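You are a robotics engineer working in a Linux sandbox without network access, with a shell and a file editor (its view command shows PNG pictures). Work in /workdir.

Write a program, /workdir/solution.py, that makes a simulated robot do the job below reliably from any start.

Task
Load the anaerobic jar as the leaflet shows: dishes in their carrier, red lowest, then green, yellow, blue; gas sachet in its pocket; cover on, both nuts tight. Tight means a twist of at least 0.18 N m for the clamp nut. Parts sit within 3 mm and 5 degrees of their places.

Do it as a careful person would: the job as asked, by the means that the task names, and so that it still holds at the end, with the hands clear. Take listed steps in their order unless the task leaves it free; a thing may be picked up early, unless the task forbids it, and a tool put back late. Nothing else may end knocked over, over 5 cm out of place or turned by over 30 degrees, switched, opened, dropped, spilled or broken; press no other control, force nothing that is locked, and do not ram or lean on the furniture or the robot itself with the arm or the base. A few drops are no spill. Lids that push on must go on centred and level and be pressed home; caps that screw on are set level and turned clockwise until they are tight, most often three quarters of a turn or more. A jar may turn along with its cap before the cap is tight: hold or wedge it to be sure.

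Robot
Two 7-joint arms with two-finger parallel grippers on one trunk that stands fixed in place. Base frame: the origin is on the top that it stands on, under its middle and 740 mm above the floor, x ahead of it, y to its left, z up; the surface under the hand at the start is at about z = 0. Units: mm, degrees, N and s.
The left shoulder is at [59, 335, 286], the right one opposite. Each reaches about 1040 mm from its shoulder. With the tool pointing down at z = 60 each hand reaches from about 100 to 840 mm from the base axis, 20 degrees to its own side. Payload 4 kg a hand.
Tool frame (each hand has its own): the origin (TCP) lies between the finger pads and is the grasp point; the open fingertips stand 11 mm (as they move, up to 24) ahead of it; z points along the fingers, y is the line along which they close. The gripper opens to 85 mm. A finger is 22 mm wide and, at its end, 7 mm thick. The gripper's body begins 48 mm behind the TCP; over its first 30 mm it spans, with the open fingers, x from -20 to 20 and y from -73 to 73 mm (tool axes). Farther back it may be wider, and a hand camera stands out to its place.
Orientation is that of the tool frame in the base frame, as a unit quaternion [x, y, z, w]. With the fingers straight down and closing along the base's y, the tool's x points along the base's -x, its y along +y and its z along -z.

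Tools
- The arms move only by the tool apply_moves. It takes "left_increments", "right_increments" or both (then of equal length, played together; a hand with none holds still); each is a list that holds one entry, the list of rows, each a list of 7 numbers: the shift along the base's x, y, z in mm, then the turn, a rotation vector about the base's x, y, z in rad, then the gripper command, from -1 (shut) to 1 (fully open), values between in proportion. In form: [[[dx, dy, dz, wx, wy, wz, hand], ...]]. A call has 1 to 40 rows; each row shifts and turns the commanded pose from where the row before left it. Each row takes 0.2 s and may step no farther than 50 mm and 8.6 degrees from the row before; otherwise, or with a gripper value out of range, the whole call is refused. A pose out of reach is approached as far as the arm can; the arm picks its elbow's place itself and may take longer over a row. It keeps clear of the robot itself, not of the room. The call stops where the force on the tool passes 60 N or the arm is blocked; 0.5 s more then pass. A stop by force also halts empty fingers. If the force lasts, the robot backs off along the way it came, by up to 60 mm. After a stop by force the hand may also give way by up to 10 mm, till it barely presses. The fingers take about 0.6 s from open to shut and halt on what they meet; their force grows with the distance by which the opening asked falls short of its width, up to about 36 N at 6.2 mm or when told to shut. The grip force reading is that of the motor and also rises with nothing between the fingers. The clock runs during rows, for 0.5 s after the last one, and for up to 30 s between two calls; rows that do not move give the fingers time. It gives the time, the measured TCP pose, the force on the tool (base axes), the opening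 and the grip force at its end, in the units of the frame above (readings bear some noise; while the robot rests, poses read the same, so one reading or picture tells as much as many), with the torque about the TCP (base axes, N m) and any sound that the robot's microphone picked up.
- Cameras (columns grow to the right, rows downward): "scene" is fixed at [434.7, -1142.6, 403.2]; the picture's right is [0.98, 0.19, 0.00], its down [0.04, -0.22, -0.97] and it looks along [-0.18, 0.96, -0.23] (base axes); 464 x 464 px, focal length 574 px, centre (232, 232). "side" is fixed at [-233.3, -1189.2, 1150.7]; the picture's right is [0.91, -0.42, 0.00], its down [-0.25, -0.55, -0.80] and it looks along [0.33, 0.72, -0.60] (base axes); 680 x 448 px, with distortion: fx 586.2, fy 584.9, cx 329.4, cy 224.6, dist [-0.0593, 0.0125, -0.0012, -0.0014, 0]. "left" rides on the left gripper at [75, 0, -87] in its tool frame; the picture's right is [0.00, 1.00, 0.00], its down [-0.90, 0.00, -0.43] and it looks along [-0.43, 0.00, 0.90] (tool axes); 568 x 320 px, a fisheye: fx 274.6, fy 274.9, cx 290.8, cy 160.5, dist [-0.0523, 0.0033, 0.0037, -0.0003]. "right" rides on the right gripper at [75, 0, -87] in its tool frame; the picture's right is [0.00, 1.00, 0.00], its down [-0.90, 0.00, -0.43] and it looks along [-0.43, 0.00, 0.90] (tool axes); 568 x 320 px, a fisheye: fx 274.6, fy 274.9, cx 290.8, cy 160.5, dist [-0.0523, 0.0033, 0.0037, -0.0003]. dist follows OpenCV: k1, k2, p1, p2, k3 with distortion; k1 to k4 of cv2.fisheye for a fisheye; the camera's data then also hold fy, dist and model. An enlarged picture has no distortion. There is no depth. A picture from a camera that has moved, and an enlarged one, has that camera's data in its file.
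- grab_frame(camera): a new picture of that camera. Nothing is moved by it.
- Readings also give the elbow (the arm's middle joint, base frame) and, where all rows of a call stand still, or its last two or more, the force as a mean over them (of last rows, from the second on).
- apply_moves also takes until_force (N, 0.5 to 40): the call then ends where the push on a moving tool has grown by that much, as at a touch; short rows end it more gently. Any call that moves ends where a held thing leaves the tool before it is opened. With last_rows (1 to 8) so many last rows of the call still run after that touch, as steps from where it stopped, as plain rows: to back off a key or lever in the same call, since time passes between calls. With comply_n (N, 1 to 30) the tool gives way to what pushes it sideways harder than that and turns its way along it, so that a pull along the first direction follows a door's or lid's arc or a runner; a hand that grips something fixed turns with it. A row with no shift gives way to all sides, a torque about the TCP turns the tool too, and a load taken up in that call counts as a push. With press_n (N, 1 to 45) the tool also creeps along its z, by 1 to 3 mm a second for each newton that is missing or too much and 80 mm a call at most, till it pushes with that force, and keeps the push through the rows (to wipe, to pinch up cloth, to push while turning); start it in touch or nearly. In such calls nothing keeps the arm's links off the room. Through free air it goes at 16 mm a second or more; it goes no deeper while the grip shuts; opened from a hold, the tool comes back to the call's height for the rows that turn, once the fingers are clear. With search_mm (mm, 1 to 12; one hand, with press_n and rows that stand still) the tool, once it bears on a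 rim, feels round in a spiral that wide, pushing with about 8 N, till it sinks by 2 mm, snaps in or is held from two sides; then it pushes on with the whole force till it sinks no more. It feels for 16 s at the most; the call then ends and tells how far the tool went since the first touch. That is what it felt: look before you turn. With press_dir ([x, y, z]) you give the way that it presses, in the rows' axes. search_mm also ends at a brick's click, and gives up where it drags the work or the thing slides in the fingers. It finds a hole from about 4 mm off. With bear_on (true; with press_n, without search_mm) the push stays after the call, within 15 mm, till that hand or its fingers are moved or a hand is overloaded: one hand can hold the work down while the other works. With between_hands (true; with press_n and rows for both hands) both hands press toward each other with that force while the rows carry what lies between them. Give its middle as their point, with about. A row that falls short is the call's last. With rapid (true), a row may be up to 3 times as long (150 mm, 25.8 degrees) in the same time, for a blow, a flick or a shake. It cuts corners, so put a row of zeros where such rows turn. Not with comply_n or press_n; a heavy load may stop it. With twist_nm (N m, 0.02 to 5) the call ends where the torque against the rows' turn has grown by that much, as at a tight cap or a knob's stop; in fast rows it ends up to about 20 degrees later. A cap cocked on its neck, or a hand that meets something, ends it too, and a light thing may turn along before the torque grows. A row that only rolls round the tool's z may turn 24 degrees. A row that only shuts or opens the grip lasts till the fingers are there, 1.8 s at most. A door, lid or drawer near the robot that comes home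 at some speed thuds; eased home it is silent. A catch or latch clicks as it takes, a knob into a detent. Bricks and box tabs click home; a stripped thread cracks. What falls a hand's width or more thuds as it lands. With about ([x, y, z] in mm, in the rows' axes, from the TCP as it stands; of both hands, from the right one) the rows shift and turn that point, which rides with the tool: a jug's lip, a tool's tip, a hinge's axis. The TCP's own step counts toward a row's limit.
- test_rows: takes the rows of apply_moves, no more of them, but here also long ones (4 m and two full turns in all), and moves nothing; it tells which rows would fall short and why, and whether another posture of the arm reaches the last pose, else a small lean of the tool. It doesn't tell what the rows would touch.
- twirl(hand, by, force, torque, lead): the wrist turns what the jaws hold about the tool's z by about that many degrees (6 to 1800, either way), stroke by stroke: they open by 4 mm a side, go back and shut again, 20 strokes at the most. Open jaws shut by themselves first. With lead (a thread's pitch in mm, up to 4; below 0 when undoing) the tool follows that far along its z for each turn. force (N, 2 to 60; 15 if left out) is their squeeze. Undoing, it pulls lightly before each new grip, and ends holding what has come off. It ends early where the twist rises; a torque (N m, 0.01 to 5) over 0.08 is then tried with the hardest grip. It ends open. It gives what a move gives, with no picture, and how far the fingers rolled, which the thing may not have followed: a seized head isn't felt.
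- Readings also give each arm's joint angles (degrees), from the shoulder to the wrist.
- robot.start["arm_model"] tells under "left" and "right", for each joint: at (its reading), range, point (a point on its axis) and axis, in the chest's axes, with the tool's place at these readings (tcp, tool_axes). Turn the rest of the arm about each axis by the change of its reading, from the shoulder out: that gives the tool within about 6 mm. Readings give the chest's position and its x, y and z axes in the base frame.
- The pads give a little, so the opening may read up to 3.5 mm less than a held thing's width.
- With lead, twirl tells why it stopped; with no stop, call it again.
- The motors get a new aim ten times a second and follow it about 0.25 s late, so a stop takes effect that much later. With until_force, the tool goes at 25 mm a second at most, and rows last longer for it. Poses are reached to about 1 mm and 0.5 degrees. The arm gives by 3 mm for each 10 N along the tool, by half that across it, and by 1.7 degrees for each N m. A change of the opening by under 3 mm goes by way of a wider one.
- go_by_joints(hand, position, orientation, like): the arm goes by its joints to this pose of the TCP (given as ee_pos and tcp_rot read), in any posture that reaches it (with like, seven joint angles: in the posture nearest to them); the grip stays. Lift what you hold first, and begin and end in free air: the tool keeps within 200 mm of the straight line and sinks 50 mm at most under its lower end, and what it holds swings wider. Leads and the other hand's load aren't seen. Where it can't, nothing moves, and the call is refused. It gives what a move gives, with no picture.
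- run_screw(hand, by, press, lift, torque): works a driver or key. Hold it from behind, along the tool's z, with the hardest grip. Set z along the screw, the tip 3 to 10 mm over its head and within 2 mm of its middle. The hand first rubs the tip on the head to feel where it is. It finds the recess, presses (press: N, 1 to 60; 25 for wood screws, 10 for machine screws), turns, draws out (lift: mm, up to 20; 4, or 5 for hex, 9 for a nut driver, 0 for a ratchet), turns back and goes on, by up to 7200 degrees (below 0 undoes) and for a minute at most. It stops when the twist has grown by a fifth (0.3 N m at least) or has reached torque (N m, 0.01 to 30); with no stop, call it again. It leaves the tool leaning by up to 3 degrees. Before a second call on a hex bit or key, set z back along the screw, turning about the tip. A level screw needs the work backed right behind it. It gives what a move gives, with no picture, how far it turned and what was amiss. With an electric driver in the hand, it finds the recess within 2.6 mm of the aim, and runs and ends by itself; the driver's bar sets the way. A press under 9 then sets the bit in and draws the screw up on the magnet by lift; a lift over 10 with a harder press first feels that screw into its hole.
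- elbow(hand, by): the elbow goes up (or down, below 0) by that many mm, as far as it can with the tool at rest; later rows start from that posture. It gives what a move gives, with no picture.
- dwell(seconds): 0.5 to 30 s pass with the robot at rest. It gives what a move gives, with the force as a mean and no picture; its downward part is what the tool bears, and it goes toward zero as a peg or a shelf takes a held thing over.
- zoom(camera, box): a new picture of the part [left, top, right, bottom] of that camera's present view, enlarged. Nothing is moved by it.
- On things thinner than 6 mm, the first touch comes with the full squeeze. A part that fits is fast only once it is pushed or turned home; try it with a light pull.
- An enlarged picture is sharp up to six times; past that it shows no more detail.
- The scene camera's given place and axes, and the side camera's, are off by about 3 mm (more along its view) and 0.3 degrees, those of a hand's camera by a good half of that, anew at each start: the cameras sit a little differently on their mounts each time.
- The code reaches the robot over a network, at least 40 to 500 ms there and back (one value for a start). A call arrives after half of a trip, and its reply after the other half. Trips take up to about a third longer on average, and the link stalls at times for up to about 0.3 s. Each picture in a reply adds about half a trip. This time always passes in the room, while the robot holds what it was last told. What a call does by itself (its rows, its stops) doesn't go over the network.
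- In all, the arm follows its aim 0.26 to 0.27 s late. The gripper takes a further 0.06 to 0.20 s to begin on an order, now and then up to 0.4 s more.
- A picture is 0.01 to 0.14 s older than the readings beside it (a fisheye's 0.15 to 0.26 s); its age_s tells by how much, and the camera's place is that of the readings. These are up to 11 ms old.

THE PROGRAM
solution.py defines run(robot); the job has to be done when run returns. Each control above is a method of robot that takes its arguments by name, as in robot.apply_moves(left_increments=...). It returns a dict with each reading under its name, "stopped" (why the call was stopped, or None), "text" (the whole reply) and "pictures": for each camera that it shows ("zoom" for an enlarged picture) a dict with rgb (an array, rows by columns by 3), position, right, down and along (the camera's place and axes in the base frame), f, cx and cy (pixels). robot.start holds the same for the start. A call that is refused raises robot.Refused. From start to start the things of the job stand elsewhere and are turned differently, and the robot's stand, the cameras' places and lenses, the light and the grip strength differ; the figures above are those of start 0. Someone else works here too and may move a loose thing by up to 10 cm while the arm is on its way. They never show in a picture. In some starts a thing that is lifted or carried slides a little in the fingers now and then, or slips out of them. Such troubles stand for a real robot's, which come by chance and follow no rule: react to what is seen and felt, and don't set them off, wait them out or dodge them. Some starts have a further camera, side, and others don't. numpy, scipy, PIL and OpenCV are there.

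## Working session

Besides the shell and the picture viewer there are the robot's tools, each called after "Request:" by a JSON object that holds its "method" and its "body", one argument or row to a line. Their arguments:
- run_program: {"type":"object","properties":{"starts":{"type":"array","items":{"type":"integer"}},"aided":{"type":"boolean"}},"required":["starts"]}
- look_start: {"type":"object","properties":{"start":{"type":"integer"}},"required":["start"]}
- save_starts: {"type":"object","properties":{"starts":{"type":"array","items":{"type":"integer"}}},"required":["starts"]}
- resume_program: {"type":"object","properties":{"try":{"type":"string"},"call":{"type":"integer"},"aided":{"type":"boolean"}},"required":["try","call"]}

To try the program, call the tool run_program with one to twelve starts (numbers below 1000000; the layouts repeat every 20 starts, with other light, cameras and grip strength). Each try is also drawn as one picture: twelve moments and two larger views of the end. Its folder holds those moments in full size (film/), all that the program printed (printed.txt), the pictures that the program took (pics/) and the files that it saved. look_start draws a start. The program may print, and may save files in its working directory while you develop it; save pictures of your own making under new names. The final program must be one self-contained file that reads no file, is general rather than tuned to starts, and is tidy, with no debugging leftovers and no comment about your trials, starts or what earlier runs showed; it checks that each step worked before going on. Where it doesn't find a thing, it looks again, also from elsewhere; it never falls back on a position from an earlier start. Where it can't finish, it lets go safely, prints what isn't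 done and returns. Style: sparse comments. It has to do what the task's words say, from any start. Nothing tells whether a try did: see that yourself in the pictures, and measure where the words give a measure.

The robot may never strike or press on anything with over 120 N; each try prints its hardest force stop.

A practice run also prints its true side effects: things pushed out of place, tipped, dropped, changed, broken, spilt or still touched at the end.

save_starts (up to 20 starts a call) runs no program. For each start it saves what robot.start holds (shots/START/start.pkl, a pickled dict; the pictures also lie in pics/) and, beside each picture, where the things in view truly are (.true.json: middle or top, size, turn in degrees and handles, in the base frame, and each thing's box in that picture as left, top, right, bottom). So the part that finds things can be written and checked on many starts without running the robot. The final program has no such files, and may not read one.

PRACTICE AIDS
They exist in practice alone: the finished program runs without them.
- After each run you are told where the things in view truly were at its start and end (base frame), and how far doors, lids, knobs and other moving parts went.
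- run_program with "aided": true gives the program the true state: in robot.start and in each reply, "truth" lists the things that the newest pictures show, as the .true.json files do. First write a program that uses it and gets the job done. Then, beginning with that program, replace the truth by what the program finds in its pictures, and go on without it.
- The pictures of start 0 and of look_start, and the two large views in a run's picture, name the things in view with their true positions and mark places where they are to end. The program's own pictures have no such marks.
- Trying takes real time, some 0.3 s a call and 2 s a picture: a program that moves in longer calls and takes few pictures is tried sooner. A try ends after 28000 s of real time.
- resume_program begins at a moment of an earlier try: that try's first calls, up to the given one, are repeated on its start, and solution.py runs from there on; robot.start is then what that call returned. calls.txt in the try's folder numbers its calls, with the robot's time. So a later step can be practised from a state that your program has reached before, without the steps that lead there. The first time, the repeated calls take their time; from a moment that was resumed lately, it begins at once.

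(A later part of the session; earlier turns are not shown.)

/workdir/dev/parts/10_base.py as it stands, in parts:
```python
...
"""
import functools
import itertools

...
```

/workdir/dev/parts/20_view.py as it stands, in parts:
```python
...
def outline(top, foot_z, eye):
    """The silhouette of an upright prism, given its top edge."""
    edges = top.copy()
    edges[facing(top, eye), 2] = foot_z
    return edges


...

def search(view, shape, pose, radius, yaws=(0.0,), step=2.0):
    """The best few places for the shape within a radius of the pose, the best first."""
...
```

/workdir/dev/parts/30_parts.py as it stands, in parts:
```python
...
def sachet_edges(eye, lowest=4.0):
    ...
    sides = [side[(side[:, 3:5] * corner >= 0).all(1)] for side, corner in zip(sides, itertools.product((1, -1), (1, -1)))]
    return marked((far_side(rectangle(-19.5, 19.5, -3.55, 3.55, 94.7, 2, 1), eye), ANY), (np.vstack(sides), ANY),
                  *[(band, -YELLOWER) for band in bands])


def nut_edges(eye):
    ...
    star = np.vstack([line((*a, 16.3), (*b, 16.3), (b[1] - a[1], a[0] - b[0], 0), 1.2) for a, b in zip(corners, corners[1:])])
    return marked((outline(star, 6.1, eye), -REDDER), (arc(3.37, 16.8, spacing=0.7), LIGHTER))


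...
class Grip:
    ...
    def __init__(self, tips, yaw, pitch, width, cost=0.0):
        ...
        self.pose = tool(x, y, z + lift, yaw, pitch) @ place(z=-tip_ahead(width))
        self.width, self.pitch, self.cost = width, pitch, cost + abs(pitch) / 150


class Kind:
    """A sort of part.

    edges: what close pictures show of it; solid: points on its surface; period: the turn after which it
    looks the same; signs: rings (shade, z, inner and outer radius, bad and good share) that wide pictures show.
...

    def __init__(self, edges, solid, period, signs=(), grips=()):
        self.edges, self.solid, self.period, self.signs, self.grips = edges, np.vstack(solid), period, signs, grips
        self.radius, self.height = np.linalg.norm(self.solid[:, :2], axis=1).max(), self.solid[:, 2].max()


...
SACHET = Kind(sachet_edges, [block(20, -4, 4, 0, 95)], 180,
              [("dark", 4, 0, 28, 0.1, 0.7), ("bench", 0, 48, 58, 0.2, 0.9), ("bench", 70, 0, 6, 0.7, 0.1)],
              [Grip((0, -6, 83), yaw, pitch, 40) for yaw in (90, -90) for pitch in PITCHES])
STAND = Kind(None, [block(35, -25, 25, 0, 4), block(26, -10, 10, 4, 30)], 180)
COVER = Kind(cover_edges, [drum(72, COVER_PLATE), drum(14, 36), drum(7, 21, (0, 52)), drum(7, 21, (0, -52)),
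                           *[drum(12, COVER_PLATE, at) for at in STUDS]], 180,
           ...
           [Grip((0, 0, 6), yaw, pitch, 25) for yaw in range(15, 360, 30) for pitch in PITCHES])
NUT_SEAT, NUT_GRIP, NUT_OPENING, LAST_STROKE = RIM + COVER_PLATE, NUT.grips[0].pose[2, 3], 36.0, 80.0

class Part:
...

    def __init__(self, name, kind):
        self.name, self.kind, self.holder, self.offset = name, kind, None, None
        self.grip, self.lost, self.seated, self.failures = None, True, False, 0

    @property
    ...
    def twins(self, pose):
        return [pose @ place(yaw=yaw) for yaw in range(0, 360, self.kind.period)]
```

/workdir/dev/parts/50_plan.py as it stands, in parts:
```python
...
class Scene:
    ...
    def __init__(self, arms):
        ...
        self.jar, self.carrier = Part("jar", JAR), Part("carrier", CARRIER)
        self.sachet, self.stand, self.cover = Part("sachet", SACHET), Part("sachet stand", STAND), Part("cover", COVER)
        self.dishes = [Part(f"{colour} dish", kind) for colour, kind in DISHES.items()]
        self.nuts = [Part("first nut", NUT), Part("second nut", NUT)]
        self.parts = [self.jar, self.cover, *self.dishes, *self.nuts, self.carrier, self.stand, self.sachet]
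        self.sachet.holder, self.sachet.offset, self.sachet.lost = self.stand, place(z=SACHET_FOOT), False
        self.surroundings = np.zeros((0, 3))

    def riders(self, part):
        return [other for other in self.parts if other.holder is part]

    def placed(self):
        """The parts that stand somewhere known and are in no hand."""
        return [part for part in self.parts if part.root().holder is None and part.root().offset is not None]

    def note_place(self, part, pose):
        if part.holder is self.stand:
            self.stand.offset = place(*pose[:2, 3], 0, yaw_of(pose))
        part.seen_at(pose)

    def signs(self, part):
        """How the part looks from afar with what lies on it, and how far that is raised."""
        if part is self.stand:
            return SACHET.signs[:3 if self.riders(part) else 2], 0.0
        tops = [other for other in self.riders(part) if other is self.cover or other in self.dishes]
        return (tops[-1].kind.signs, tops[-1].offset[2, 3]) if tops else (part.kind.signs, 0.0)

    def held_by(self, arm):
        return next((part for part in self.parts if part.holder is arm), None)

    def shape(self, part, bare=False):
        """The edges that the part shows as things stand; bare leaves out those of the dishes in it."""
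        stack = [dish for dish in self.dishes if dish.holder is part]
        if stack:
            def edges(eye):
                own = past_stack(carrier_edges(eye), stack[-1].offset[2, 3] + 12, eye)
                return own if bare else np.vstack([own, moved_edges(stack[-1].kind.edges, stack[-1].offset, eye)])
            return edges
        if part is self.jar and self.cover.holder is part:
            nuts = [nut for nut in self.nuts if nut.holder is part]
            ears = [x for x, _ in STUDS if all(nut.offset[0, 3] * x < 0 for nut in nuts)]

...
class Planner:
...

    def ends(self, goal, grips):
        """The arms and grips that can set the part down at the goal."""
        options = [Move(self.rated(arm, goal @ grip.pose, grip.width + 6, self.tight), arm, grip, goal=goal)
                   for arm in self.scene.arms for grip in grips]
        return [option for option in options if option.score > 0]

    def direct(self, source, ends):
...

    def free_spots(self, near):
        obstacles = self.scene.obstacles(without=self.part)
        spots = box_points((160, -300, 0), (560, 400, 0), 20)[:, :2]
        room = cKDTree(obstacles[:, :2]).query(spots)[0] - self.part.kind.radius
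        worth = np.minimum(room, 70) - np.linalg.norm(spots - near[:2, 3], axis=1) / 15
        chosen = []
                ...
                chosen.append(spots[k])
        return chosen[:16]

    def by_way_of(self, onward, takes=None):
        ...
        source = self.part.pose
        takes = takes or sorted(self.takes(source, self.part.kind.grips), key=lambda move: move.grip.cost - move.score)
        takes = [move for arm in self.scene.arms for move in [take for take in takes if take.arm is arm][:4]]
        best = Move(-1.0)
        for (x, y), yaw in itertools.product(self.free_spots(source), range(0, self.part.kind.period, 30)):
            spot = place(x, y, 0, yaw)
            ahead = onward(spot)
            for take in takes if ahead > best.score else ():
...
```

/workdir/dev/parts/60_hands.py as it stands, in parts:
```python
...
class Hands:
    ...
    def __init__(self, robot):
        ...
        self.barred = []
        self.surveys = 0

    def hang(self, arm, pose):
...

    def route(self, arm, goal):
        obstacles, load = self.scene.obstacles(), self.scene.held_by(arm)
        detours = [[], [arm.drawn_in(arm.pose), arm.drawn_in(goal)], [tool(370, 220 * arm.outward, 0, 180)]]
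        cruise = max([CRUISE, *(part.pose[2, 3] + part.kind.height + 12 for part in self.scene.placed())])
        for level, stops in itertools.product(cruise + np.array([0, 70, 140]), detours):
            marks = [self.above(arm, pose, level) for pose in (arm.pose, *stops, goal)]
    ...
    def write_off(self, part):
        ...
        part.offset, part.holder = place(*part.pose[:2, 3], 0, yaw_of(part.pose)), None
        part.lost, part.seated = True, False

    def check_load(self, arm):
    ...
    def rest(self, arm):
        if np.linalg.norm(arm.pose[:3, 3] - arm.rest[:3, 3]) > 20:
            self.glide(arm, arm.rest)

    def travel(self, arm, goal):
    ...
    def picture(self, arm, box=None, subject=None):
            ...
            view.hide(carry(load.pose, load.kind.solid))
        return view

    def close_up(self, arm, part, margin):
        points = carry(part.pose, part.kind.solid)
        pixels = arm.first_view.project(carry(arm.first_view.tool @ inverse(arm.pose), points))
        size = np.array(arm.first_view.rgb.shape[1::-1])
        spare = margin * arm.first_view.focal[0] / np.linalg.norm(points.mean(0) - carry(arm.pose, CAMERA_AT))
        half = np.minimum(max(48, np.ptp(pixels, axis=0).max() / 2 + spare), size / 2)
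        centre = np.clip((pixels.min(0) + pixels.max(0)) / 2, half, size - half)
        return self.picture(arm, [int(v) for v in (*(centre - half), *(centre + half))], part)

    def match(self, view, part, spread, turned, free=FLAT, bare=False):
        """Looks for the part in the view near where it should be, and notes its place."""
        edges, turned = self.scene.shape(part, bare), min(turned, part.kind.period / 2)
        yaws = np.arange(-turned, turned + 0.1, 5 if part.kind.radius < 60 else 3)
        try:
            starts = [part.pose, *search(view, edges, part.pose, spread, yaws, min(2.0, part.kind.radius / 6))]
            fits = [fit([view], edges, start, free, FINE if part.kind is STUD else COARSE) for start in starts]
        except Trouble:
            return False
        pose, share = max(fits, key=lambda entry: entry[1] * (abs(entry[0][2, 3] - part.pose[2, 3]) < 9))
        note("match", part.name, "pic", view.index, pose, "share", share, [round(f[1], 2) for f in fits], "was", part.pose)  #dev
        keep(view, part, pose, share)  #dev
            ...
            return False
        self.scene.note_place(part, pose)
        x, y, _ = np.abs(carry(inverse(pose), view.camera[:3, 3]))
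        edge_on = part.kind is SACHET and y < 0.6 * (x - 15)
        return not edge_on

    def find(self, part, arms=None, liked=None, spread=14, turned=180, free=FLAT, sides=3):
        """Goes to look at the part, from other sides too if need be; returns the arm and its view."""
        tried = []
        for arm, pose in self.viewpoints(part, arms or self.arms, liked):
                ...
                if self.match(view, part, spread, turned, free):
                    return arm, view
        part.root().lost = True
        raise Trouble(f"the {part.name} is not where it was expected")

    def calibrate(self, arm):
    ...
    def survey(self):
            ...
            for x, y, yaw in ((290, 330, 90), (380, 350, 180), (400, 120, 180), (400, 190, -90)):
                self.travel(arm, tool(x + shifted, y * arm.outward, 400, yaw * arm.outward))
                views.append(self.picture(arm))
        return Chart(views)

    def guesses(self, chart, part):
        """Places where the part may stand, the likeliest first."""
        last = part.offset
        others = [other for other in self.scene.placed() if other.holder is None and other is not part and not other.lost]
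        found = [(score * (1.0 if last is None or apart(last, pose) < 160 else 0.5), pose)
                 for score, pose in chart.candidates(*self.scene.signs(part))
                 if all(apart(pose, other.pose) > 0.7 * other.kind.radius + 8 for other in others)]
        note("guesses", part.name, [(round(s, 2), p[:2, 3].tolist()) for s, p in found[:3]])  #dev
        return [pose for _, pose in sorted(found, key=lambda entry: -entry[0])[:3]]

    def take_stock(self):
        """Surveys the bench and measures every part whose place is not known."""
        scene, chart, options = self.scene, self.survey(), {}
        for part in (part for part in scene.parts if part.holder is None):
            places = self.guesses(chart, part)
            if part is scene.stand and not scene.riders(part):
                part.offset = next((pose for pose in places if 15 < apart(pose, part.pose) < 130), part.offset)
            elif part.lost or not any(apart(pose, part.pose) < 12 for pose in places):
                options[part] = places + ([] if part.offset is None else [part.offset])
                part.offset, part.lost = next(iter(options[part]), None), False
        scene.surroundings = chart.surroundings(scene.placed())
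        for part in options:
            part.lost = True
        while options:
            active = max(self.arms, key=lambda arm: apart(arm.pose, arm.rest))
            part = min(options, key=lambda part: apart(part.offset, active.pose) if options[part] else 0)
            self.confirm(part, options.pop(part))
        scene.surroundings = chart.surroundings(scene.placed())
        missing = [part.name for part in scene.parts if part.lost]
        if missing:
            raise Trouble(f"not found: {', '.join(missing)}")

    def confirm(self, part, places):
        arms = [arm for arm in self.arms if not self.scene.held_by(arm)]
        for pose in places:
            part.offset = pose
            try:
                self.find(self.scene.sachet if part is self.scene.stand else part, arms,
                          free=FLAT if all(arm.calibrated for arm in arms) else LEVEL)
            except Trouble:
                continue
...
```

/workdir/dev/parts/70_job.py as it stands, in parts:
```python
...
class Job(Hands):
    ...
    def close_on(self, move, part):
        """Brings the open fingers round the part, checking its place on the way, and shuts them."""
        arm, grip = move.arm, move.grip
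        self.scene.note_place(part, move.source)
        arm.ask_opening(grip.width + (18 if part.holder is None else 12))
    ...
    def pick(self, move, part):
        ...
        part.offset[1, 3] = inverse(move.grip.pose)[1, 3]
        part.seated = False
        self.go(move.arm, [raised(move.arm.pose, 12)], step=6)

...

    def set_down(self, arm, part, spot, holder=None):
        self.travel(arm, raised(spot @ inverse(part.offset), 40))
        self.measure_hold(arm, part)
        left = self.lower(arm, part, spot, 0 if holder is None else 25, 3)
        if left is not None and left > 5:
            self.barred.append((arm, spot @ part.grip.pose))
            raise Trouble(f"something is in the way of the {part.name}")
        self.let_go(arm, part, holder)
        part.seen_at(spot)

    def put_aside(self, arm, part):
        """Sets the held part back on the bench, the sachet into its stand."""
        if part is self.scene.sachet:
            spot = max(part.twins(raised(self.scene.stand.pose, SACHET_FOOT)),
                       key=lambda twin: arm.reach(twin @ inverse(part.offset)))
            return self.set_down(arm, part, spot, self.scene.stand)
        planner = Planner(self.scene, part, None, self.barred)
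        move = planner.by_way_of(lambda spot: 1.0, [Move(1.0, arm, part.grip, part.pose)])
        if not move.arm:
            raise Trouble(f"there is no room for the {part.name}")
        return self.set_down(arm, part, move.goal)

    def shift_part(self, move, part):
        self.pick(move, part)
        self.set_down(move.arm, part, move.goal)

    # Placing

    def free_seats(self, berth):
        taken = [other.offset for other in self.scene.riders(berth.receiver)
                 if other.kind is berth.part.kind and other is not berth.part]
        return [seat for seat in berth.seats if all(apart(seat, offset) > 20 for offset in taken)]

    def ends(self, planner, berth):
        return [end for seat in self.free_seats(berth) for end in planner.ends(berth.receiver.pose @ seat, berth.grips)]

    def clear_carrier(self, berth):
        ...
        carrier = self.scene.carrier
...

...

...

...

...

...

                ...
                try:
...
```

View /workdir/pics/m.png

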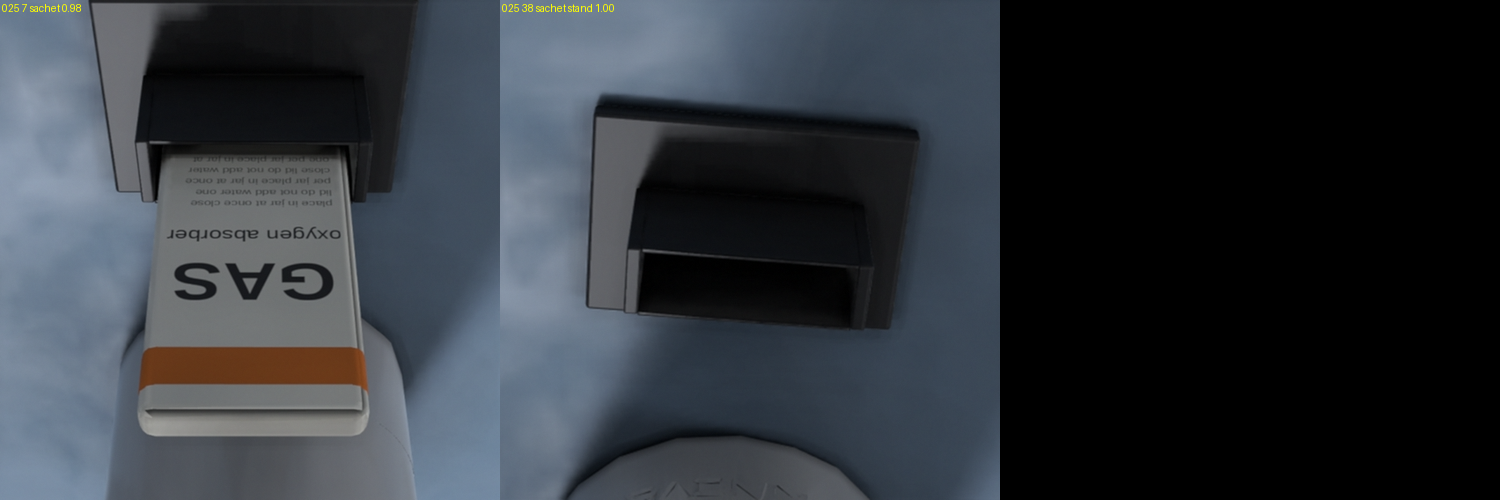

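```bash
cd /workdir/dev; cp -r parts /tmp/parts_before_fallen; python3 - <<'E'
from ed import sub
sub('parts/20_view.py',
('''    """The silhouette of an upright prism, given its top edge."""
    edges = top.copy()
    edges[facing(top, eye), 2] = foot_z
    return edges
''','''    """The ends of an upright prism's silhouette, given its top edge."""
    near, top, foot = facing(top, eye), top.copy(), top.copy()
    top[:, 5], foot[:, 5], foot[:, 2] = 1, -1, foot_z
    return np.vstack([top[near != (eye[2] > top[0, 2])], foot[near != (eye[2] < foot_z)]])
'''),
('def search(view, shape, pose, radius, yaws=(0.0,), step=2.0):','def search(view, shape, pose, radius, yaws, step):'),
)
sub('parts/30_parts.py',
('''    return marked((far_side(rectangle(-19.5, 19.5, -3.55, 3.55, 94.7, 2, 1), eye), ANY), (np.vstack(sides), ANY),
                  *[(band, -YELLOWER) for band in bands])
''','''    ends = outline(rectangle(-19.5, 19.5, -3.55, 3.55, 94.7, 2, 1), 0.3, eye)
    return marked((ends[(ends[:, 2] > lowest) | (eye[2] < 120)], ANY), (np.vstack(sides), ANY),
                  *[(band, -YELLOWER) for band in bands])
'''),
('''    return marked((outline(star, 6.1, eye), -REDDER), (arc(3.37, 16.8, spacing=0.7), LIGHTER))
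''','''    groups, rise = [(outline(star, 6.1, eye), -REDDER)], unit(eye - [0, 0, 8])[2]
    if rise > 0.45:
        groups.append((arc(3.37, 16.8, spacing=0.7), LIGHTER))
    if abs(rise) < 0.7:
        groups.append((flanks(np.zeros(2), 13.4, 7, 15.5, eye, 0.8), -REDDER))
    if rise < 0.3:
        boss = arc(7, 0.3, spacing=0.9)
        groups.append((boss if rise < -0.3 else near_side(boss, eye), ANY))
    return marked(*groups)
'''),
('''    def __init__(self, edges, solid, period, signs=(), grips=()):
        self.edges, self.solid, self.period, self.signs, self.grips = edges, np.vstack(solid), period, signs, grips
        self.radius, self.height = np.linalg.norm(self.solid[:, :2], axis=1).max(), self.solid[:, 2].max()
''','''    lie = np.eye(4)

    def __init__(self, edges, solid, period, signs=(), grips=()):
        self.edges, self.solid, self.period, self.signs, self.grips = edges, np.vstack(solid), period, signs, grips
        self.radius, self.height = np.linalg.norm(self.solid[:, :2], axis=1).max(), self.solid[:, 2].max()


class Fallen(Kind):
    """A sort of part that has tumbled to the pose lie; a quarter turn about y leaves it as the kind righted."""

    def __init__(self, upright, lie, righted, period, signs, width, tips_x):
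        grips = [Grip((0, 0, 1.5), yaw, pitch, width) for yaw in (0, 180) for pitch in PITCHES]
        super().__init__(functools.partial(moved_edges, upright.edges, lie), [carry(lie, upright.solid)], period, signs, grips)
        self.lie, self.righted, self.quarter = lie, righted, lie @ inverse(righted.lie)
        self.tipping = [Grip((tips_x + 11 * np.cos(np.radians(pitch)), 0, 1.5), yaw, pitch, width, -0.3)
                        for yaw, pitch in ((0, 55), (180, -35))]
'''),
('''              [("dark", 4, 0, 28, 0.1, 0.7), ("bench", 0, 48, 58, 0.2, 0.9), ("bench", 70, 0, 6, 0.7, 0.1)],
''','''              [("bench", 70, 0, 6, 0.7, 0.1), ("bench", 25, 0, 6, 0.7, 0.1), ("bench", 0, 26, 40, 0.3, 0.8)],
'''),
('''STAND = Kind(None, [block(35, -25, 25, 0, 4), block(26, -10, 10, 4, 30)], 180)
''','''FLAT_SACHET = Fallen(SACHET, place(-47.5, 0, 3.8) @ turn([0, 90, 0]) @ place(yaw=90), SACHET, 360,
                     [("bench", 8, 0, 18, 0.5, 0.05), ("bench", 8, 28, 44, 0.95, 0.65), ("bench", 8, 53, 62, 0.6, 0.95)], 40, 12)
SACHET_TITLE = box_points((19, -12, 8), (27, 12, 8), 1)
STAND = Kind(None, [block(35, -25, 25, 0, 4), block(26, -10, 10, 4, 30)], 180,
             [("dark", 4, 0, 28, 0.1, 0.7), ("bench", 0, 48, 58, 0.2, 0.9)])
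'''),
('''NUT_SEAT, NUT_GRIP,''','''NUT_ON_SIDE = Fallen(NUT, place(-8.4, 0, 13) @ turn([0, 90, 0]) @ place(yaw=15), NUT, 360, NUT.signs, 25, -6.9)
NUT_ON_HEAD = Fallen(NUT, place(z=16.8) @ turn([0, 180, 0]) @ place(yaw=15), NUT_ON_SIDE, 30, NUT.signs, 25, -11.5)
NUT_SEAT, NUT_GRIP,'''),
('''    def __init__(self, name, kind):
        self.name, self.kind, self.holder, self.offset = name, kind, None, None
        self.grip, self.lost, self.seated, self.failures = None, True, False, 0
''','''    def __init__(self, name, *kinds):
        self.name, self.kinds, self.kind, self.holder, self.offset = name, kinds, kinds[0], None, None
        self.grip, self.lost, self.seated, self.handled, self.failures = None, True, False, False, 0

    @property
    def guises(self):
        """The ways that it may lie."""
        return self.kinds if self.lost and self.handled else [self.kind]
'''),
('''        return [pose @ place(yaw=yaw) for yaw in range(0, 360, self.kind.period)]
''','''        return [pose @ place(yaw=yaw) for yaw in range(0, 360, self.kind.period)]


class Berth:
    """Where a part belongs: its seats in the receiver, and how far above them its guides begin."""

    def __init__(self, part, receiver, seats, grips, mouth, push):
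        self.part, self.receiver, self.seats, self.grips, self.mouth, self.push = part, receiver, seats, grips, mouth, push

    def miss(self):
        """The part's pose against the nearest seat."""
        return min((inverse(seat) @ self.part.offset for seat in self.seats), key=lambda pose: np.linalg.norm(pose[:3, 3]))

    def is_met(self):
        miss = self.miss()
        note("seated", self.part.name, miss)  #dev
        return bool(np.linalg.norm(miss[:2, 3]) < 2.8 and abs(wrap(yaw_of(miss), self.part.kind.period)) < 4.5)
'''),
)
sub('parts/50_plan.py',
('''        self.sachet, self.stand, self.cover = Part("sachet", SACHET), Part("sachet stand", STAND), Part("cover", COVER)
''','''        self.sachet, self.stand = Part("sachet", SACHET, FLAT_SACHET), Part("sachet stand", STAND)
        self.cover = Part("cover", COVER)
'''),
('''        self.nuts = [Part("first nut", NUT), Part("second nut", NUT)]
''','''        self.nuts = [Part(name, NUT, NUT_ON_SIDE, NUT_ON_HEAD) for name in ("first nut", "second nut")]
'''),
('''        self.surroundings = np.zeros((0, 3))

''','''        self.surroundings = np.zeros((0, 3))
        heights = [TRAY + DISH_HEIGHT * k for k in range(len(self.dishes))]
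        upright = [grip for grip in NUT.grips if grip.pitch == 0]
        self.berths = {berth.part: berth for berth in (
            *[Berth(dish, self.carrier, [place(z=z)], DISH_GRIPS[:2], 65 - z, 5) for dish, z in zip(self.dishes, heights)],
            Berth(self.carrier, self.jar, [place(0, SEAT_Y, JAR_FLOOR)], CARRIER.grips[:10], 7, 6),
            Berth(self.sachet, self.jar, [place(0, POCKET_Y, JAR_FLOOR)], SACHET.grips, 53, 8),
            Berth(self.cover, self.jar, [place(z=RIM)], COVER.grips, STUD_TOP - RIM, 12),
            *[Berth(nut, self.jar, [place(x, 0, NUT_SEAT) for x, _ in STUDS], upright, STUD_TOP - NUT_SEAT, 3)
              for nut in self.nuts])}

    def free_seats(self, part):
        berth = self.berths[part]
        taken = [nut.offset for nut in self.nuts if nut.seated and nut is not part]
        return [seat for seat in berth.seats if all(apart(seat, offset) > 20 for offset in taken)]

    def goals(self, part):
        return [self.berths[part].receiver.pose @ seat for seat in self.free_seats(part)]

    def perches(self, part):
        """The holders and seats that the part may have fallen into from where it was last known."""
        if not part.handled:
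            return []
        seats = [(self.berths[part].receiver, raised(seat, 5 * (part in self.nuts))) for seat in self.free_seats(part)]
        seats += [(self.stand, place(z=SACHET_FOOT))] * (part is self.sachet)
        return [(holder, seat) for holder, seat in seats if apart(holder.pose @ seat, part.pose) < 25]

'''),
('''        if part.holder is self.stand:
            self.stand.offset = place(*pose[:2, 3], 0, yaw_of(pose))
        part.seen_at(pose)
''','''        if part.holder in (self.stand, self.carrier) and (part.holder.lost or part is self.sachet):
            part.holder.offset = place(*pose[:2, 3], 0, yaw_of(pose))
        part.seen_at(pose)
'''),
('''        """How the part looks from afar with what lies on it, and how far that is raised."""
        if part is self.stand:
            return SACHET.signs[:3 if self.riders(part) else 2], 0.0
        tops = [other for other in self.riders(part) if other is self.cover or other in self.dishes]
        return (tops[-1].kind.signs, tops[-1].offset[2, 3]) if tops else (part.kind.signs, 0.0)
''','''        """The ways that the part may look from afar with what lies on it, and how far that is raised."""
        if part is self.stand:
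            return [(STAND.signs + SACHET.signs[:len(self.riders(part))], 0.0)]
        tops = [other for other in self.riders(part) if other is self.cover or other in self.dishes]
        return [(tops[-1].kind.signs, tops[-1].offset[2, 3])] if tops else [(kind.signs, 0.0) for kind in part.guises]
'''),
('''    def shape(self, part, bare=False):
        """The edges that the part shows as things stand; bare leaves out those of the dishes in it."""
        stack = [dish for dish in self.dishes if dish.holder is part]
        if stack:
            def edges(eye):
                own = past_stack(carrier_edges(eye), stack[-1].offset[2, 3] + 12, eye)
                return own if bare else np.vstack([own, moved_edges(stack[-1].kind.edges, stack[-1].offset, eye)])
            return edges
''','''    def shape(self, part):
        """The edges that the part shows as things stand."""
        if part is self.carrier and self.riders(part):
            top = self.riders(part)[-1]

            def edges(eye):
                own = past_stack(carrier_edges(eye), top.offset[2, 3] + 12, eye)
                return np.vstack([own, moved_edges(top.kind.edges, top.offset, eye)]) if top.seated else own
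            return edges
'''),
('''            nuts = [nut for nut in self.nuts if nut.holder is part]
''','''            nuts = [nut for nut in self.nuts if nut.seated]
'''),
('''    def ends(self, goal, grips):
        """The arms and grips that can set the part down at the goal."""
        options = [Move(self.rated(arm, goal @ grip.pose, grip.width + 6, self.tight), arm, grip, goal=goal)
                   for arm in self.scene.arms for grip in grips]
        return [option for option in options if option.score > 0]
''','''    def ends(self, goals, grips):
        """The arms and grips that can set the part down, each with the goal that suits it best."""
        options = [max((Move(self.rated(arm, goal @ grip.pose, grip.width + 6, self.tight), arm, grip, goal=goal)
                        for goal in goals), key=lambda move: move.score, default=Move(-1.0))
                   for arm in self.scene.arms for grip in grips]
        return [option for option in options if option.score > 0]
'''),
('''    def free_spots(self, near):
''','''    def free_spots(self):
        """Poses on the bench with room round them, the handiest first."""
'''),
("np.linalg.norm(spots - near[:2, 3], axis=1) / 15","np.linalg.norm(spots - self.part.pose[:2, 3], axis=1) / 15"),
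("        return chosen[:16]\n","        return [place(x, y, 0, yaw) for x, y in chosen[:16] for yaw in range(0, 360, 30)]\n"),
('''        for (x, y), yaw in itertools.product(self.free_spots(source), range(0, self.part.kind.period, 30)):
            spot = place(x, y, 0, yaw)
''','''        for spot in self.free_spots():
'''),
)
sub('parts/60_hands.py',
("        self.surveys = 0\n","        self.surveys, self.charted = 0, False\n"),
('''    def route(self, arm, goal):
''','''    def level_at(self, arm, pose):
        """The pose, but leaning as the hand now does if it has a load to keep level."""
        if not self.scene.held_by(arm):
            return pose
        return place(*pose[:3, 3], yaw_of(pose) - yaw_of(arm.pose)) @ place(*-arm.pose[:3, 3]) @ arm.pose

    def route(self, arm, goal):
'''),
("        detours = [[], [arm.drawn_in(arm.pose), arm.drawn_in(goal)], [tool(370, 220 * arm.outward, 0, 180)]]\n",
 "        detours = [[], [arm.drawn_in(arm.pose), arm.drawn_in(goal)],\n                   [self.level_at(arm, tool(370, 220 * arm.outward, 0, 180))]]\n"),
('''        part.lost, part.seated = True, False
''','''        part.lost = part.handled = True
        for thing in (part, *self.scene.riders(part)):
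            thing.seated = False
'''),
("            self.glide(arm, arm.rest)\n","            self.glide(arm, self.level_at(arm, arm.rest))\n"),
('''        points = carry(part.pose, part.kind.solid)
        pixels''','''        solids = [drum(kind.radius, kind.height) for kind in part.guises] if len(part.guises) > 1 else [part.kind.solid]
        points = carry(part.pose, np.vstack(solids))
        pixels'''),
('''    def match(self, view, part, spread, turned, free=FLAT, bare=False):
        """Looks for the part in the view near where it should be, and notes its place."""
        edges, turned = self.scene.shape(part, bare), min(turned, part.kind.period / 2)
        yaws = np.arange(-turned, turned + 0.1, 5 if part.kind.radius < 60 else 3)
        try:
            starts = [part.pose, *search(view, edges, part.pose, spread, yaws, min(2.0, part.kind.radius / 6))]
            fits = [fit([view], edges, start, free, FINE if part.kind is STUD else COARSE) for start in starts]
        except Trouble:
            return False
        pose, share = max(fits, key=lambda entry: entry[1] * (abs(entry[0][2, 3] - part.pose[2, 3]) < 9))
''','''    def match(self, view, part, spread, turned, free=FLAT):
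        """Looks for the part in the view near where it should be, and notes its place and how it lies."""
        fits = [(part.pose, 0.0, part.kind)]
        for kind in part.guises:
            edges, most = self.scene.shape(part) if kind is part.kind else kind.edges, min(turned, kind.period / 2)
            yaws = np.arange(-most, most + 0.1, 5 if kind.radius < 60 else 3)
            for start in (part.pose, *search(view, edges, part.pose, spread, yaws, min(2.0, kind.radius / 6))):
                with contextlib.suppress(Trouble):
                    fits.append((*fit([view], edges, start, free, FINE if kind is STUD else COARSE), kind))
        pose, share, kind = max(fits, key=lambda entry: entry[1] * (abs(entry[0][2, 3] - part.pose[2, 3]) < 9))
'''),
("[round(f[1], 2) for f in fits], \"was\"","[round(f[1], 2) for f in fits[1:]], part.kinds.index(kind), \"was\""),
('''        self.scene.note_place(part, pose)
        x, y, _ = np.abs(carry(inverse(pose), view.camera[:3, 3]))
        edge_on = part.kind is SACHET and y < 0.6 * (x - 15)
        return not edge_on

    def find(self, part, arms=None, liked=None, spread=14, turned=180, free=FLAT, sides=3):
        """Goes to look at the part, from other sides too if need be; returns the arm and its view."""
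''','''        if kind is FLAT_SACHET and part.lost:
            pose = min(pose, pose @ place(yaw=180), key=lambda way: view.sample(view.project(carry(way, SACHET_TITLE))).mean())
        part.kind = kind
        self.scene.note_place(part, pose)
        x, y, _ = np.abs(carry(inverse(pose), view.camera[:3, 3]))
        edge_on = kind is SACHET and y < 0.6 * (x - 15)
        return not edge_on

    def look_for(self, part, arms=None, liked=None, spread=14, turned=180, free=FLAT, sides=3):
        """Goes to look at the part, from other sides too if need be; returns the view that showed it, if any."""
'''),
('''                    return arm, view
        part.root().lost = True
        raise Trouble(f"the {part.name} is not where it was expected")
''','''                    return view
        return None

    def find(self, part, *args, **options):
        view = self.look_for(part, *args, **options)
        if not view:
            part.root().lost = True
            raise Trouble(f"the {part.name} is not where it was expected")
        return view
'''),
("                self.travel(arm, tool(x + shifted, y * arm.outward, 400, yaw * arm.outward))\n",
 "                self.travel(arm, self.level_at(arm, tool(x + shifted, y * arm.outward, 400, yaw * arm.outward)))\n"),
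)
s=open('parts/60_hands.py').read()
i=s.index('    def guesses(self, chart, part):')
s=s[:i]+'''    def guesses(self, chart, part):
        """Places on the bench where the part may stand, the likeliest first."""
        last = part.offset
        others = [other for other in self.scene.placed() if other.holder is None and other is not part and not other.lost]
        found = [(score * (1.0 if last is None or apart(last, pose) < 160 else 0.5), pose)
                 for signs in self.scene.signs(part) for score, pose in chart.candidates(*signs)
                 if all(apart(pose, other.pose) > 0.7 * other.kind.radius + 8 for other in others)]
        note("guesses", part.name, [(round(s, 2), p[:2, 3].tolist()) for s, p in sorted(found, key=lambda e: -e[0])[:5]])  #dev
        places = []
        for _, pose in sorted(found, key=lambda entry: -entry[0]):
            if all(apart(pose, other) > 8 for other in places):
                places.append(pose)
        return places[:2 + len(part.guises)]

    def on_cover(self, chart, nut):
        """Places on the closed jar where a fallen nut may lie."""
        jar = self.scene.jar
        spots = [raised(pose, NUT_SEAT) for _, pose in chart.candidates(NUT.signs[:1], NUT_SEAT)]
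        return [(jar, inverse(jar.pose) @ spot) for spot in spots if apart(spot, jar.pose) < 95
                and all(apart(spot, other.pose) > 15 for other in self.scene.nuts if other is not nut)][:2]

    def take_stock(self):
        """Looks for fallen parts in their seats, then for whatever is still missing all over the bench."""
        scene = self.scene
        for part in (part for part in scene.parts if part.lost and scene.perches(part)):
            self.confirm(part, scene.perches(part))
        if not self.charted or any(part.lost for part in scene.parts):
            self.search_bench()
        missing = [part.name for part in scene.parts if part.lost]
        if scene.stand.lost and scene.stand.offset is not None and all(arm.calibrated for arm in self.arms):
            scene.stand.lost = False
            self.write_off(scene.sachet)
        if missing:
            raise Trouble(f"not found: {', '.join(missing)}")

    def search_bench(self):
        scene, chart, options = self.scene, self.survey(), {}
        for part in (part for part in scene.parts if part.holder is None):
            places = self.guesses(chart, part)
            if part is scene.stand and not scene.riders(part):
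                part.offset = next((pose for pose in places if 15 < apart(pose, part.pose) < 130), part.offset)
            elif part.lost or not any(apart(pose, part.pose) < 12 for pose in places):
                options[part] = [(None, pose) for pose in (*places, part.offset) if pose is not None], part.offset
                part.offset, part.lost = next(iter(places), part.offset), False
        scene.surroundings = chart.surroundings(scene.placed())
        for part in options:
            part.lost = True
        while options:
            active = max(self.arms, key=lambda arm: apart(arm.pose, arm.rest))
            part = min(options, key=lambda part: 0 if part.offset is None else apart(part.offset, active.pose))
            places, part.offset = options.pop(part)
            self.confirm(part, self.on_cover(chart, part) + places if part in scene.nuts and scene.cover.seated else places)
        scene.surroundings, self.charted = chart.surroundings(scene.placed()), True

    def confirm(self, part, places):
        """Looks for a lost part at each holder and offset until it is found."""
        scene, last = self.scene, part.offset
        arms = [arm for arm in self.arms if not scene.held_by(arm)]
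        tops = [] if part is scene.jar else scene.riders(part)[-1:]
        for part.holder, part.offset in places:
            free = FLAT if all(arm.calibrated for arm in arms) and part.holder is None else LEVEL
            subjects = [(top, 14) for top in tops if part.holder is None] + [(part, 4 if tops else 14)] * (part is not scene.stand)
            try:
                if not all(self.look_for(subject, arms, spread=spread, free=free) for subject, spread in subjects):
                    continue
            except Trouble:
                continue
            for thing in (part, *scene.riders(scene.stand)):
                thing.offset[2, 3] = {None: 0.0, scene.stand: SACHET_FOOT}.get(thing.holder, thing.offset[2, 3])
            part.lost = any(other is not part and other.kinds == part.kinds and not other.lost
                            and np.linalg.norm((other.pose - part.pose)[:3, 3]) < 12 for other in scene.placed())
            if not part.lost:
                return
        part.holder, part.offset = None, last
'''
open('parts/60_hands.py','w').write(s)
sub('parts/10_base.py',("import functools\n","import contextlib\nimport copy\nimport functools\n"))
E
```

```text
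(no output)
```

```bash
cd /workdir/dev; python3 - <<'E'
from ed import sub
sub('parts/50_plan.py',
("            part.holder.offset = place(*pose[:2, 3], 0, yaw_of(pose))\n","            part.holder.seen_at(place(*pose[:2, 3], part.holder.pose[2, 3], yaw_of(pose)))\n"),
)
sub('parts/60_hands.py',
('''        tops = [] if part is scene.jar else scene.riders(part)[-1:]
        for part.holder, part.offset in places:
            free = FLAT if all(arm.calibrated for arm in arms) and part.holder is None else LEVEL
            subjects = [(top, 14) for top in tops if part.holder is None] + [(part, 4 if tops else 14)] * (part is not scene.stand)
            try:
                if not all(self.look_for(subject, arms, spread=spread, free=free) for subject, spread in subjects):
                    continue
''','''        lead = part if part is scene.jar else [part, *scene.riders(part)][-1]
        for part.holder, part.offset in places:
            free = FLAT if all(arm.calibrated for arm in arms) and part.holder is None else LEVEL
            try:
                if not self.look_for(lead, arms, free=free):
                    continue
                if lead in scene.dishes and lead is not part and not self.look_for(part, arms, spread=4, turned=60):
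                    continue
'''),
("other is not part and other.kinds == part.kinds and not other.lost","other is not part and other.holder is part.holder and not other.lost"),
)
sub('parts/30_parts.py',
('''        self.width, self.pitch, self.cost = width, pitch, cost + abs(pitch) / 150
''','''        self.width, self.pitch, self.cost = width, pitch, cost + abs(pitch) / 150

    def moved(self, by):
        grip = copy.copy(self)
        grip.pose = by @ self.pose
        return grip
'''),
)
sub('parts/70_job.py',
('''

class Berth:
    """Where a part belongs: its seats in the receiver, and how far above them its guides begin."""

    def __init__(self, part, receiver, seats, grips, mouth, push):
        self.part, self.receiver, self.seats, self.grips, self.mouth, self.push = part, receiver, seats, grips, mouth, push
''',''),
('''        scene = self.scene
        heights = [TRAY + DISH_HEIGHT * k for k in range(len(scene.dishes))]
        upright = [grip for grip in NUT.grips if grip.pitch == 0]
        self.berths = [
            *[Berth(dish, scene.carrier, [place(z=z)], DISH_GRIPS[:2], 65 - z, 5) for dish, z in zip(scene.dishes, heights)],
            Berth(scene.carrier, scene.jar, [place(0, SEAT_Y, JAR_FLOOR)], CARRIER.grips[:10], 7, 6),
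            Berth(scene.sachet, scene.jar, [place(0, POCKET_Y, JAR_FLOOR)], SACHET.grips, 53, 8),
            Berth(scene.cover, scene.jar, [place(z=RIM)], COVER.grips, STUD_TOP - RIM, 12),
            *[Berth(nut, scene.jar, [place(x, 0, NUT_SEAT) for x, _ in STUDS], upright, STUD_TOP - NUT_SEAT, 3)
              for nut in scene.nuts]]
        self.loose_nuts = list(scene.nuts)
''','''        self.loose_nuts = list(self.scene.nuts)
'''),
('''        arm, grip = move.arm, move.grip
        self.scene.note_place''','''        arm, grip, self.current = move.arm, move.grip, part
        self.scene.note_place'''),
("        part.seated = False\n        self.go(move.arm","        part.seated, part.handled = False, True\n        self.go(move.arm"),
('''    def set_down(self, arm, part, spot, holder=None):
        self.travel(arm, raised(spot @ inverse(part.offset), 40))
        self.measure_hold(arm, part)
        left = self.lower(arm, part, spot, 0 if holder is None else 25, 3)
        if left is not None and left > 5:
            self.barred.append((arm, spot @ part.grip.pose))
            raise Trouble(f"something is in the way of the {part.name}")
        self.let_go(arm, part, holder)
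        part.seen_at(spot)

    def put_aside(self, arm, part):
        """Sets the held part back on the bench, the sachet into its stand."""
        if part is self.scene.sachet:
            spot = max(part.twins(raised(self.scene.stand.pose, SACHET_FOOT)),
                       key=lambda twin: arm.reach(twin @ inverse(part.offset)))
            return self.set_down(arm, part, spot, self.scene.stand)
        planner = Planner(self.scene, part, None, self.barred)
        move = planner.by_way_of(lambda spot: 1.0, [Move(1.0, arm, part.grip, part.pose)])
        if not move.arm:
            raise Trouble(f"there is no room for the {part.name}")
        return self.set_down(arm, part, move.goal)
''','''    def set_down(self, arm, part, spot):
        self.travel(arm, raised(spot @ inverse(part.offset), 40))
        self.measure_hold(arm, part)
        left = self.lower(arm, part, spot, 0, 3)
        early = left is not None and left > 5
        if early and not any(other is arm and bad[2, 3] < CRUISE for other, bad in self.barred[-1:]):
            self.barred.append((arm, spot @ part.grip.pose))
            raise Trouble(f"something is in the way of the {part.name}")
        self.let_go(arm, part, None)
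        part.offset, part.lost = spot, early

    def put_aside(self, arm, part):
        """Sets the held part back on the bench."""
        self.current = part
        move = Planner(self.scene, part, None, self.barred).by_way_of(lambda spot: 1.0, [Move(1.0, arm, part.grip)])
        if not move.arm:
            raise Trouble(f"there is no room for the {part.name}")
        self.set_down(arm, part, move.goal)
'''),
('''    def free_seats(self, berth):
        taken = [other.offset for other in self.scene.riders(berth.receiver)
                 if other.kind is berth.part.kind and other is not berth.part]
        return [seat for seat in berth.seats if all(apart(seat, offset) > 20 for offset in taken)]

    def ends(self, planner, berth):
        return [end for seat in self.free_seats(berth) for end in planner.ends(berth.receiver.pose @ seat, berth.grips)]

''',''),
("            ends = self.ends(planner, next(other for other in self.berths if other.part is carrier))\n",
 "            ends = planner.ends(self.scene.goals(carrier), self.scene.berths[carrier].grips)\n"),
('''    def bring(self, berth):
        """Picks the part up in a grip that suits its seat, after moving it on the bench if none does."""
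        part = berth.part
        for stops in range(3):
            planner = Planner(self.scene, part, berth.receiver, self.barred)
            ends = self.ends(planner, berth)
''','''    def bring(self, part, receiver, goals, grips):
        """Picks the part up in one of the grips that suits a goal, after moving it on the bench if none does."""
        for least in (0.0 if part.kind is SACHET else 0.4, 0.2, -2.0):
            planner = Planner(self.scene, part, receiver, self.barred)
            ends = planner.ends(goals, grips)
'''),
("            if move.score < (0.4, 0.2, -2)[stops] and part is not self.scene.sachet:\n","            if move.score < least:\n"),
('''                return self.pick(move, part)
        raise Trouble(f"no grip takes the {part.name} to its place")
''','''                self.pick(move, part)
                return move
        self.charted = False
        raise Trouble(f"no grip takes the {part.name} to its place")

    def tip_up(self, part):
        """Turns a fallen part a quarter turn towards upright, and sets it down again."""
        fallen = part.kind
        spots = Planner(self.scene, part).free_spots()[:72]
        move = self.bring(part, None, [spot @ inverse(fallen.quarter) for spot in spots], fallen.tipping)
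        part.kind, part.offset = fallen.righted, part.offset @ fallen.quarter
        part.grip = move.grip.moved(inverse(fallen.quarter))
        self.set_down(move.arm, part, move.goal @ fallen.quarter)
        self.find(part, turned=30)

    def unload(self, dish):
        """Lifts the top dish out of the carrier, past its handle, and sets it on the bench."""
        carrier, berth = self.scene.carrier, self.scene.berths[dish]
        self.find(dish, spread=6)
        planner = Planner(self.scene, dish, carrier, self.barred)
        takes = list(planner.takes(dish.pose, [grip.moved(place(yaw=-yaw_of(dish.offset))) for grip in berth.grips]))
        ends = planner.ends(self.scene.goals(dish), berth.grips)
        move = planner.by_way_of(lambda spot: max(0.3, planner.direct(spot, ends).score), takes)
        if not move.arm:
            raise Trouble(f"no grip takes the {dish.name} out of the carrier")
        self.pick(move, dish)
        out = at_height(dish.pose, 76) @ inverse(dish.offset)
        self.go(move.arm, [out, place(*carrier.pose[:3, 1] * -7) @ out], step=5)
        self.set_down(move.arm, dish, move.goal)
'''),
("for seat in self.free_seats(berth) for twin","for seat in self.scene.free_seats(part) for twin"),
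('''    def inspect(self, berth, arm=None):
        """Checks by a picture that the part sits on a seat, and marks it as seated or not."""
        part, receiver = berth.part, berth.receiver
        view = self.close_up(arm, receiver, 6) if arm else None
        if not (view and self.match(view, receiver, 4, 3, bare=True) and self.match(view, part, 4, 10)):
            arm, view = self.find(receiver, spread=8, turned=6)
            if not self.match(view, part, 6, 180):
                try:
                    self.find(part, spread=6)
                except Trouble:
                    self.write_off(part)
                    raise
        miss = min((inverse(seat) @ part.offset for seat in berth.seats), key=lambda pose: np.linalg.norm(pose[:3, 3]))
        note("seated", part.name, miss)  #dev
        part.seated = bool(np.linalg.norm(miss[:2, 3]) < 2.8 and abs(wrap(yaw_of(miss), part.kind.period)) < 4.5)
        if not part.seated:
            raise Trouble(f"the {part.name} does not sit right")
''','''    def inspect(self, arm, berth):
        """Checks by a picture that the part sits on a seat, with any dishes still right in it."""
        part, receiver, stack = berth.part, berth.receiver, self.scene.riders(berth.part)
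        view, turned = self.close_up(arm, receiver, 6), 180 if part in self.scene.dishes else 10
        if not (self.match(view, receiver, 4, 3) and self.match(view, part, 4, turned)):
            view = self.find(receiver, spread=8, turned=6)
            if not (self.match(view, part, 6, turned) or self.look_for(part, spread=6)):
                self.write_off(part)
                raise Trouble(f"the {part.name} is not to be seen in its place")
        part.seated = berth.is_met() and all(self.scene.berths[dish].is_met() for dish in stack[-1:] if self.match(view, dish, 4, 30))
        if not part.seated:
            for dish in stack:
                dish.seated = False
            raise Trouble(f"the {part.name} does not sit right")
'''),
('''            try:
                self.find(nut, [arm], spread=6, free=LEVEL)
            except Trouble:
                self.find(self.scene.jar, spread=8, turned=6)
                self.write_off(nut)
                raise
''','''            if not self.look_for(nut, [arm], spread=6, free=LEVEL):
                self.find(self.scene.jar, spread=8, turned=6)
                self.write_off(nut)
                raise Trouble(f"the {nut.name} is not to be seen on its stud")
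'''),
('''        berth = next((berth for berth in self.berths if not berth.part.seated), None)
        nut = next((nut for nut in self.loose_nuts if nut.seated), None)
        if any(part.lost for part in scene.parts):
            self.take_stock()
''','''        berth = next((berth for berth in scene.berths.values() if not berth.part.seated), None)
        nut = next((nut for nut in self.loose_nuts if nut.seated), None)
        held = next((part for part in scene.parts if part.holder in self.arms), None)
        if not self.charted or any(part.lost for part in scene.parts):
            self.take_stock()
        elif held and (held is not berth.part or held.grip not in berth.grips):
            self.put_aside(held.holder, held)
'''),
('''        if part.holder not in self.arms:
            if berth.receiver is self.scene.carrier:
                self.clear_carrier(berth)
            self.bring(berth)
        arm = part.holder
''','''        if isinstance(part.kind, Fallen):
            return self.tip_up(part)
        if part.kind is NUT and part.holder is berth.receiver and np.linalg.norm(berth.miss()[:2, 3]) < 3:
            part.seated = True
            return None
        if part.holder not in self.arms:
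            if berth.receiver is self.scene.carrier:
                self.clear_carrier(berth)
                for dish in self.scene.riders(berth.receiver)[-1:]:
                    if not dish.seated:
                        return self.unload(dish)
            self.bring(part, berth.receiver, self.scene.goals(part), berth.grips)
        arm = part.holder
'''),
("            self.inspect(berth, arm)\n","            self.inspect(arm, berth)\n"),
('''for berth in self.berths if not berth.part.seated]''','''for berth in self.scene.berths.values() if not berth.part.seated]'''),
)
sub('parts/50_plan.py',
("        takes = takes or sorted(self.takes(source, self.part.kind.grips), key=lambda move: move.grip.cost - move.score)\n",
 "        if takes is None:\n            takes = sorted(self.takes(source, self.part.kind.grips), key=lambda move: move.grip.cost - move.score)\n"),
)
E
grep -n "self.berths\|free_seats\|bare" parts/*.py
```

```text
parts/50_plan.py:21:        self.berths = {berth.part: berth for berth in (
parts/50_plan.py:29:    def free_seats(self, part):
parts/50_plan.py:30:        berth = self.berths[part]
parts/50_plan.py:35:        return [self.berths[part].receiver.pose @ seat for seat in self.free_seats(part)]
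parts/50_plan.py:41:        seats = [(self.berths[part].receiver, raised(seat, 5 * (part in self.nuts))) for seat in self.free_seats(part)]
parts/70_job.py:187:        seat = max((twin for seat in self.scene.free_seats(part) for twin in part.twins(seat)), key=ease)
```

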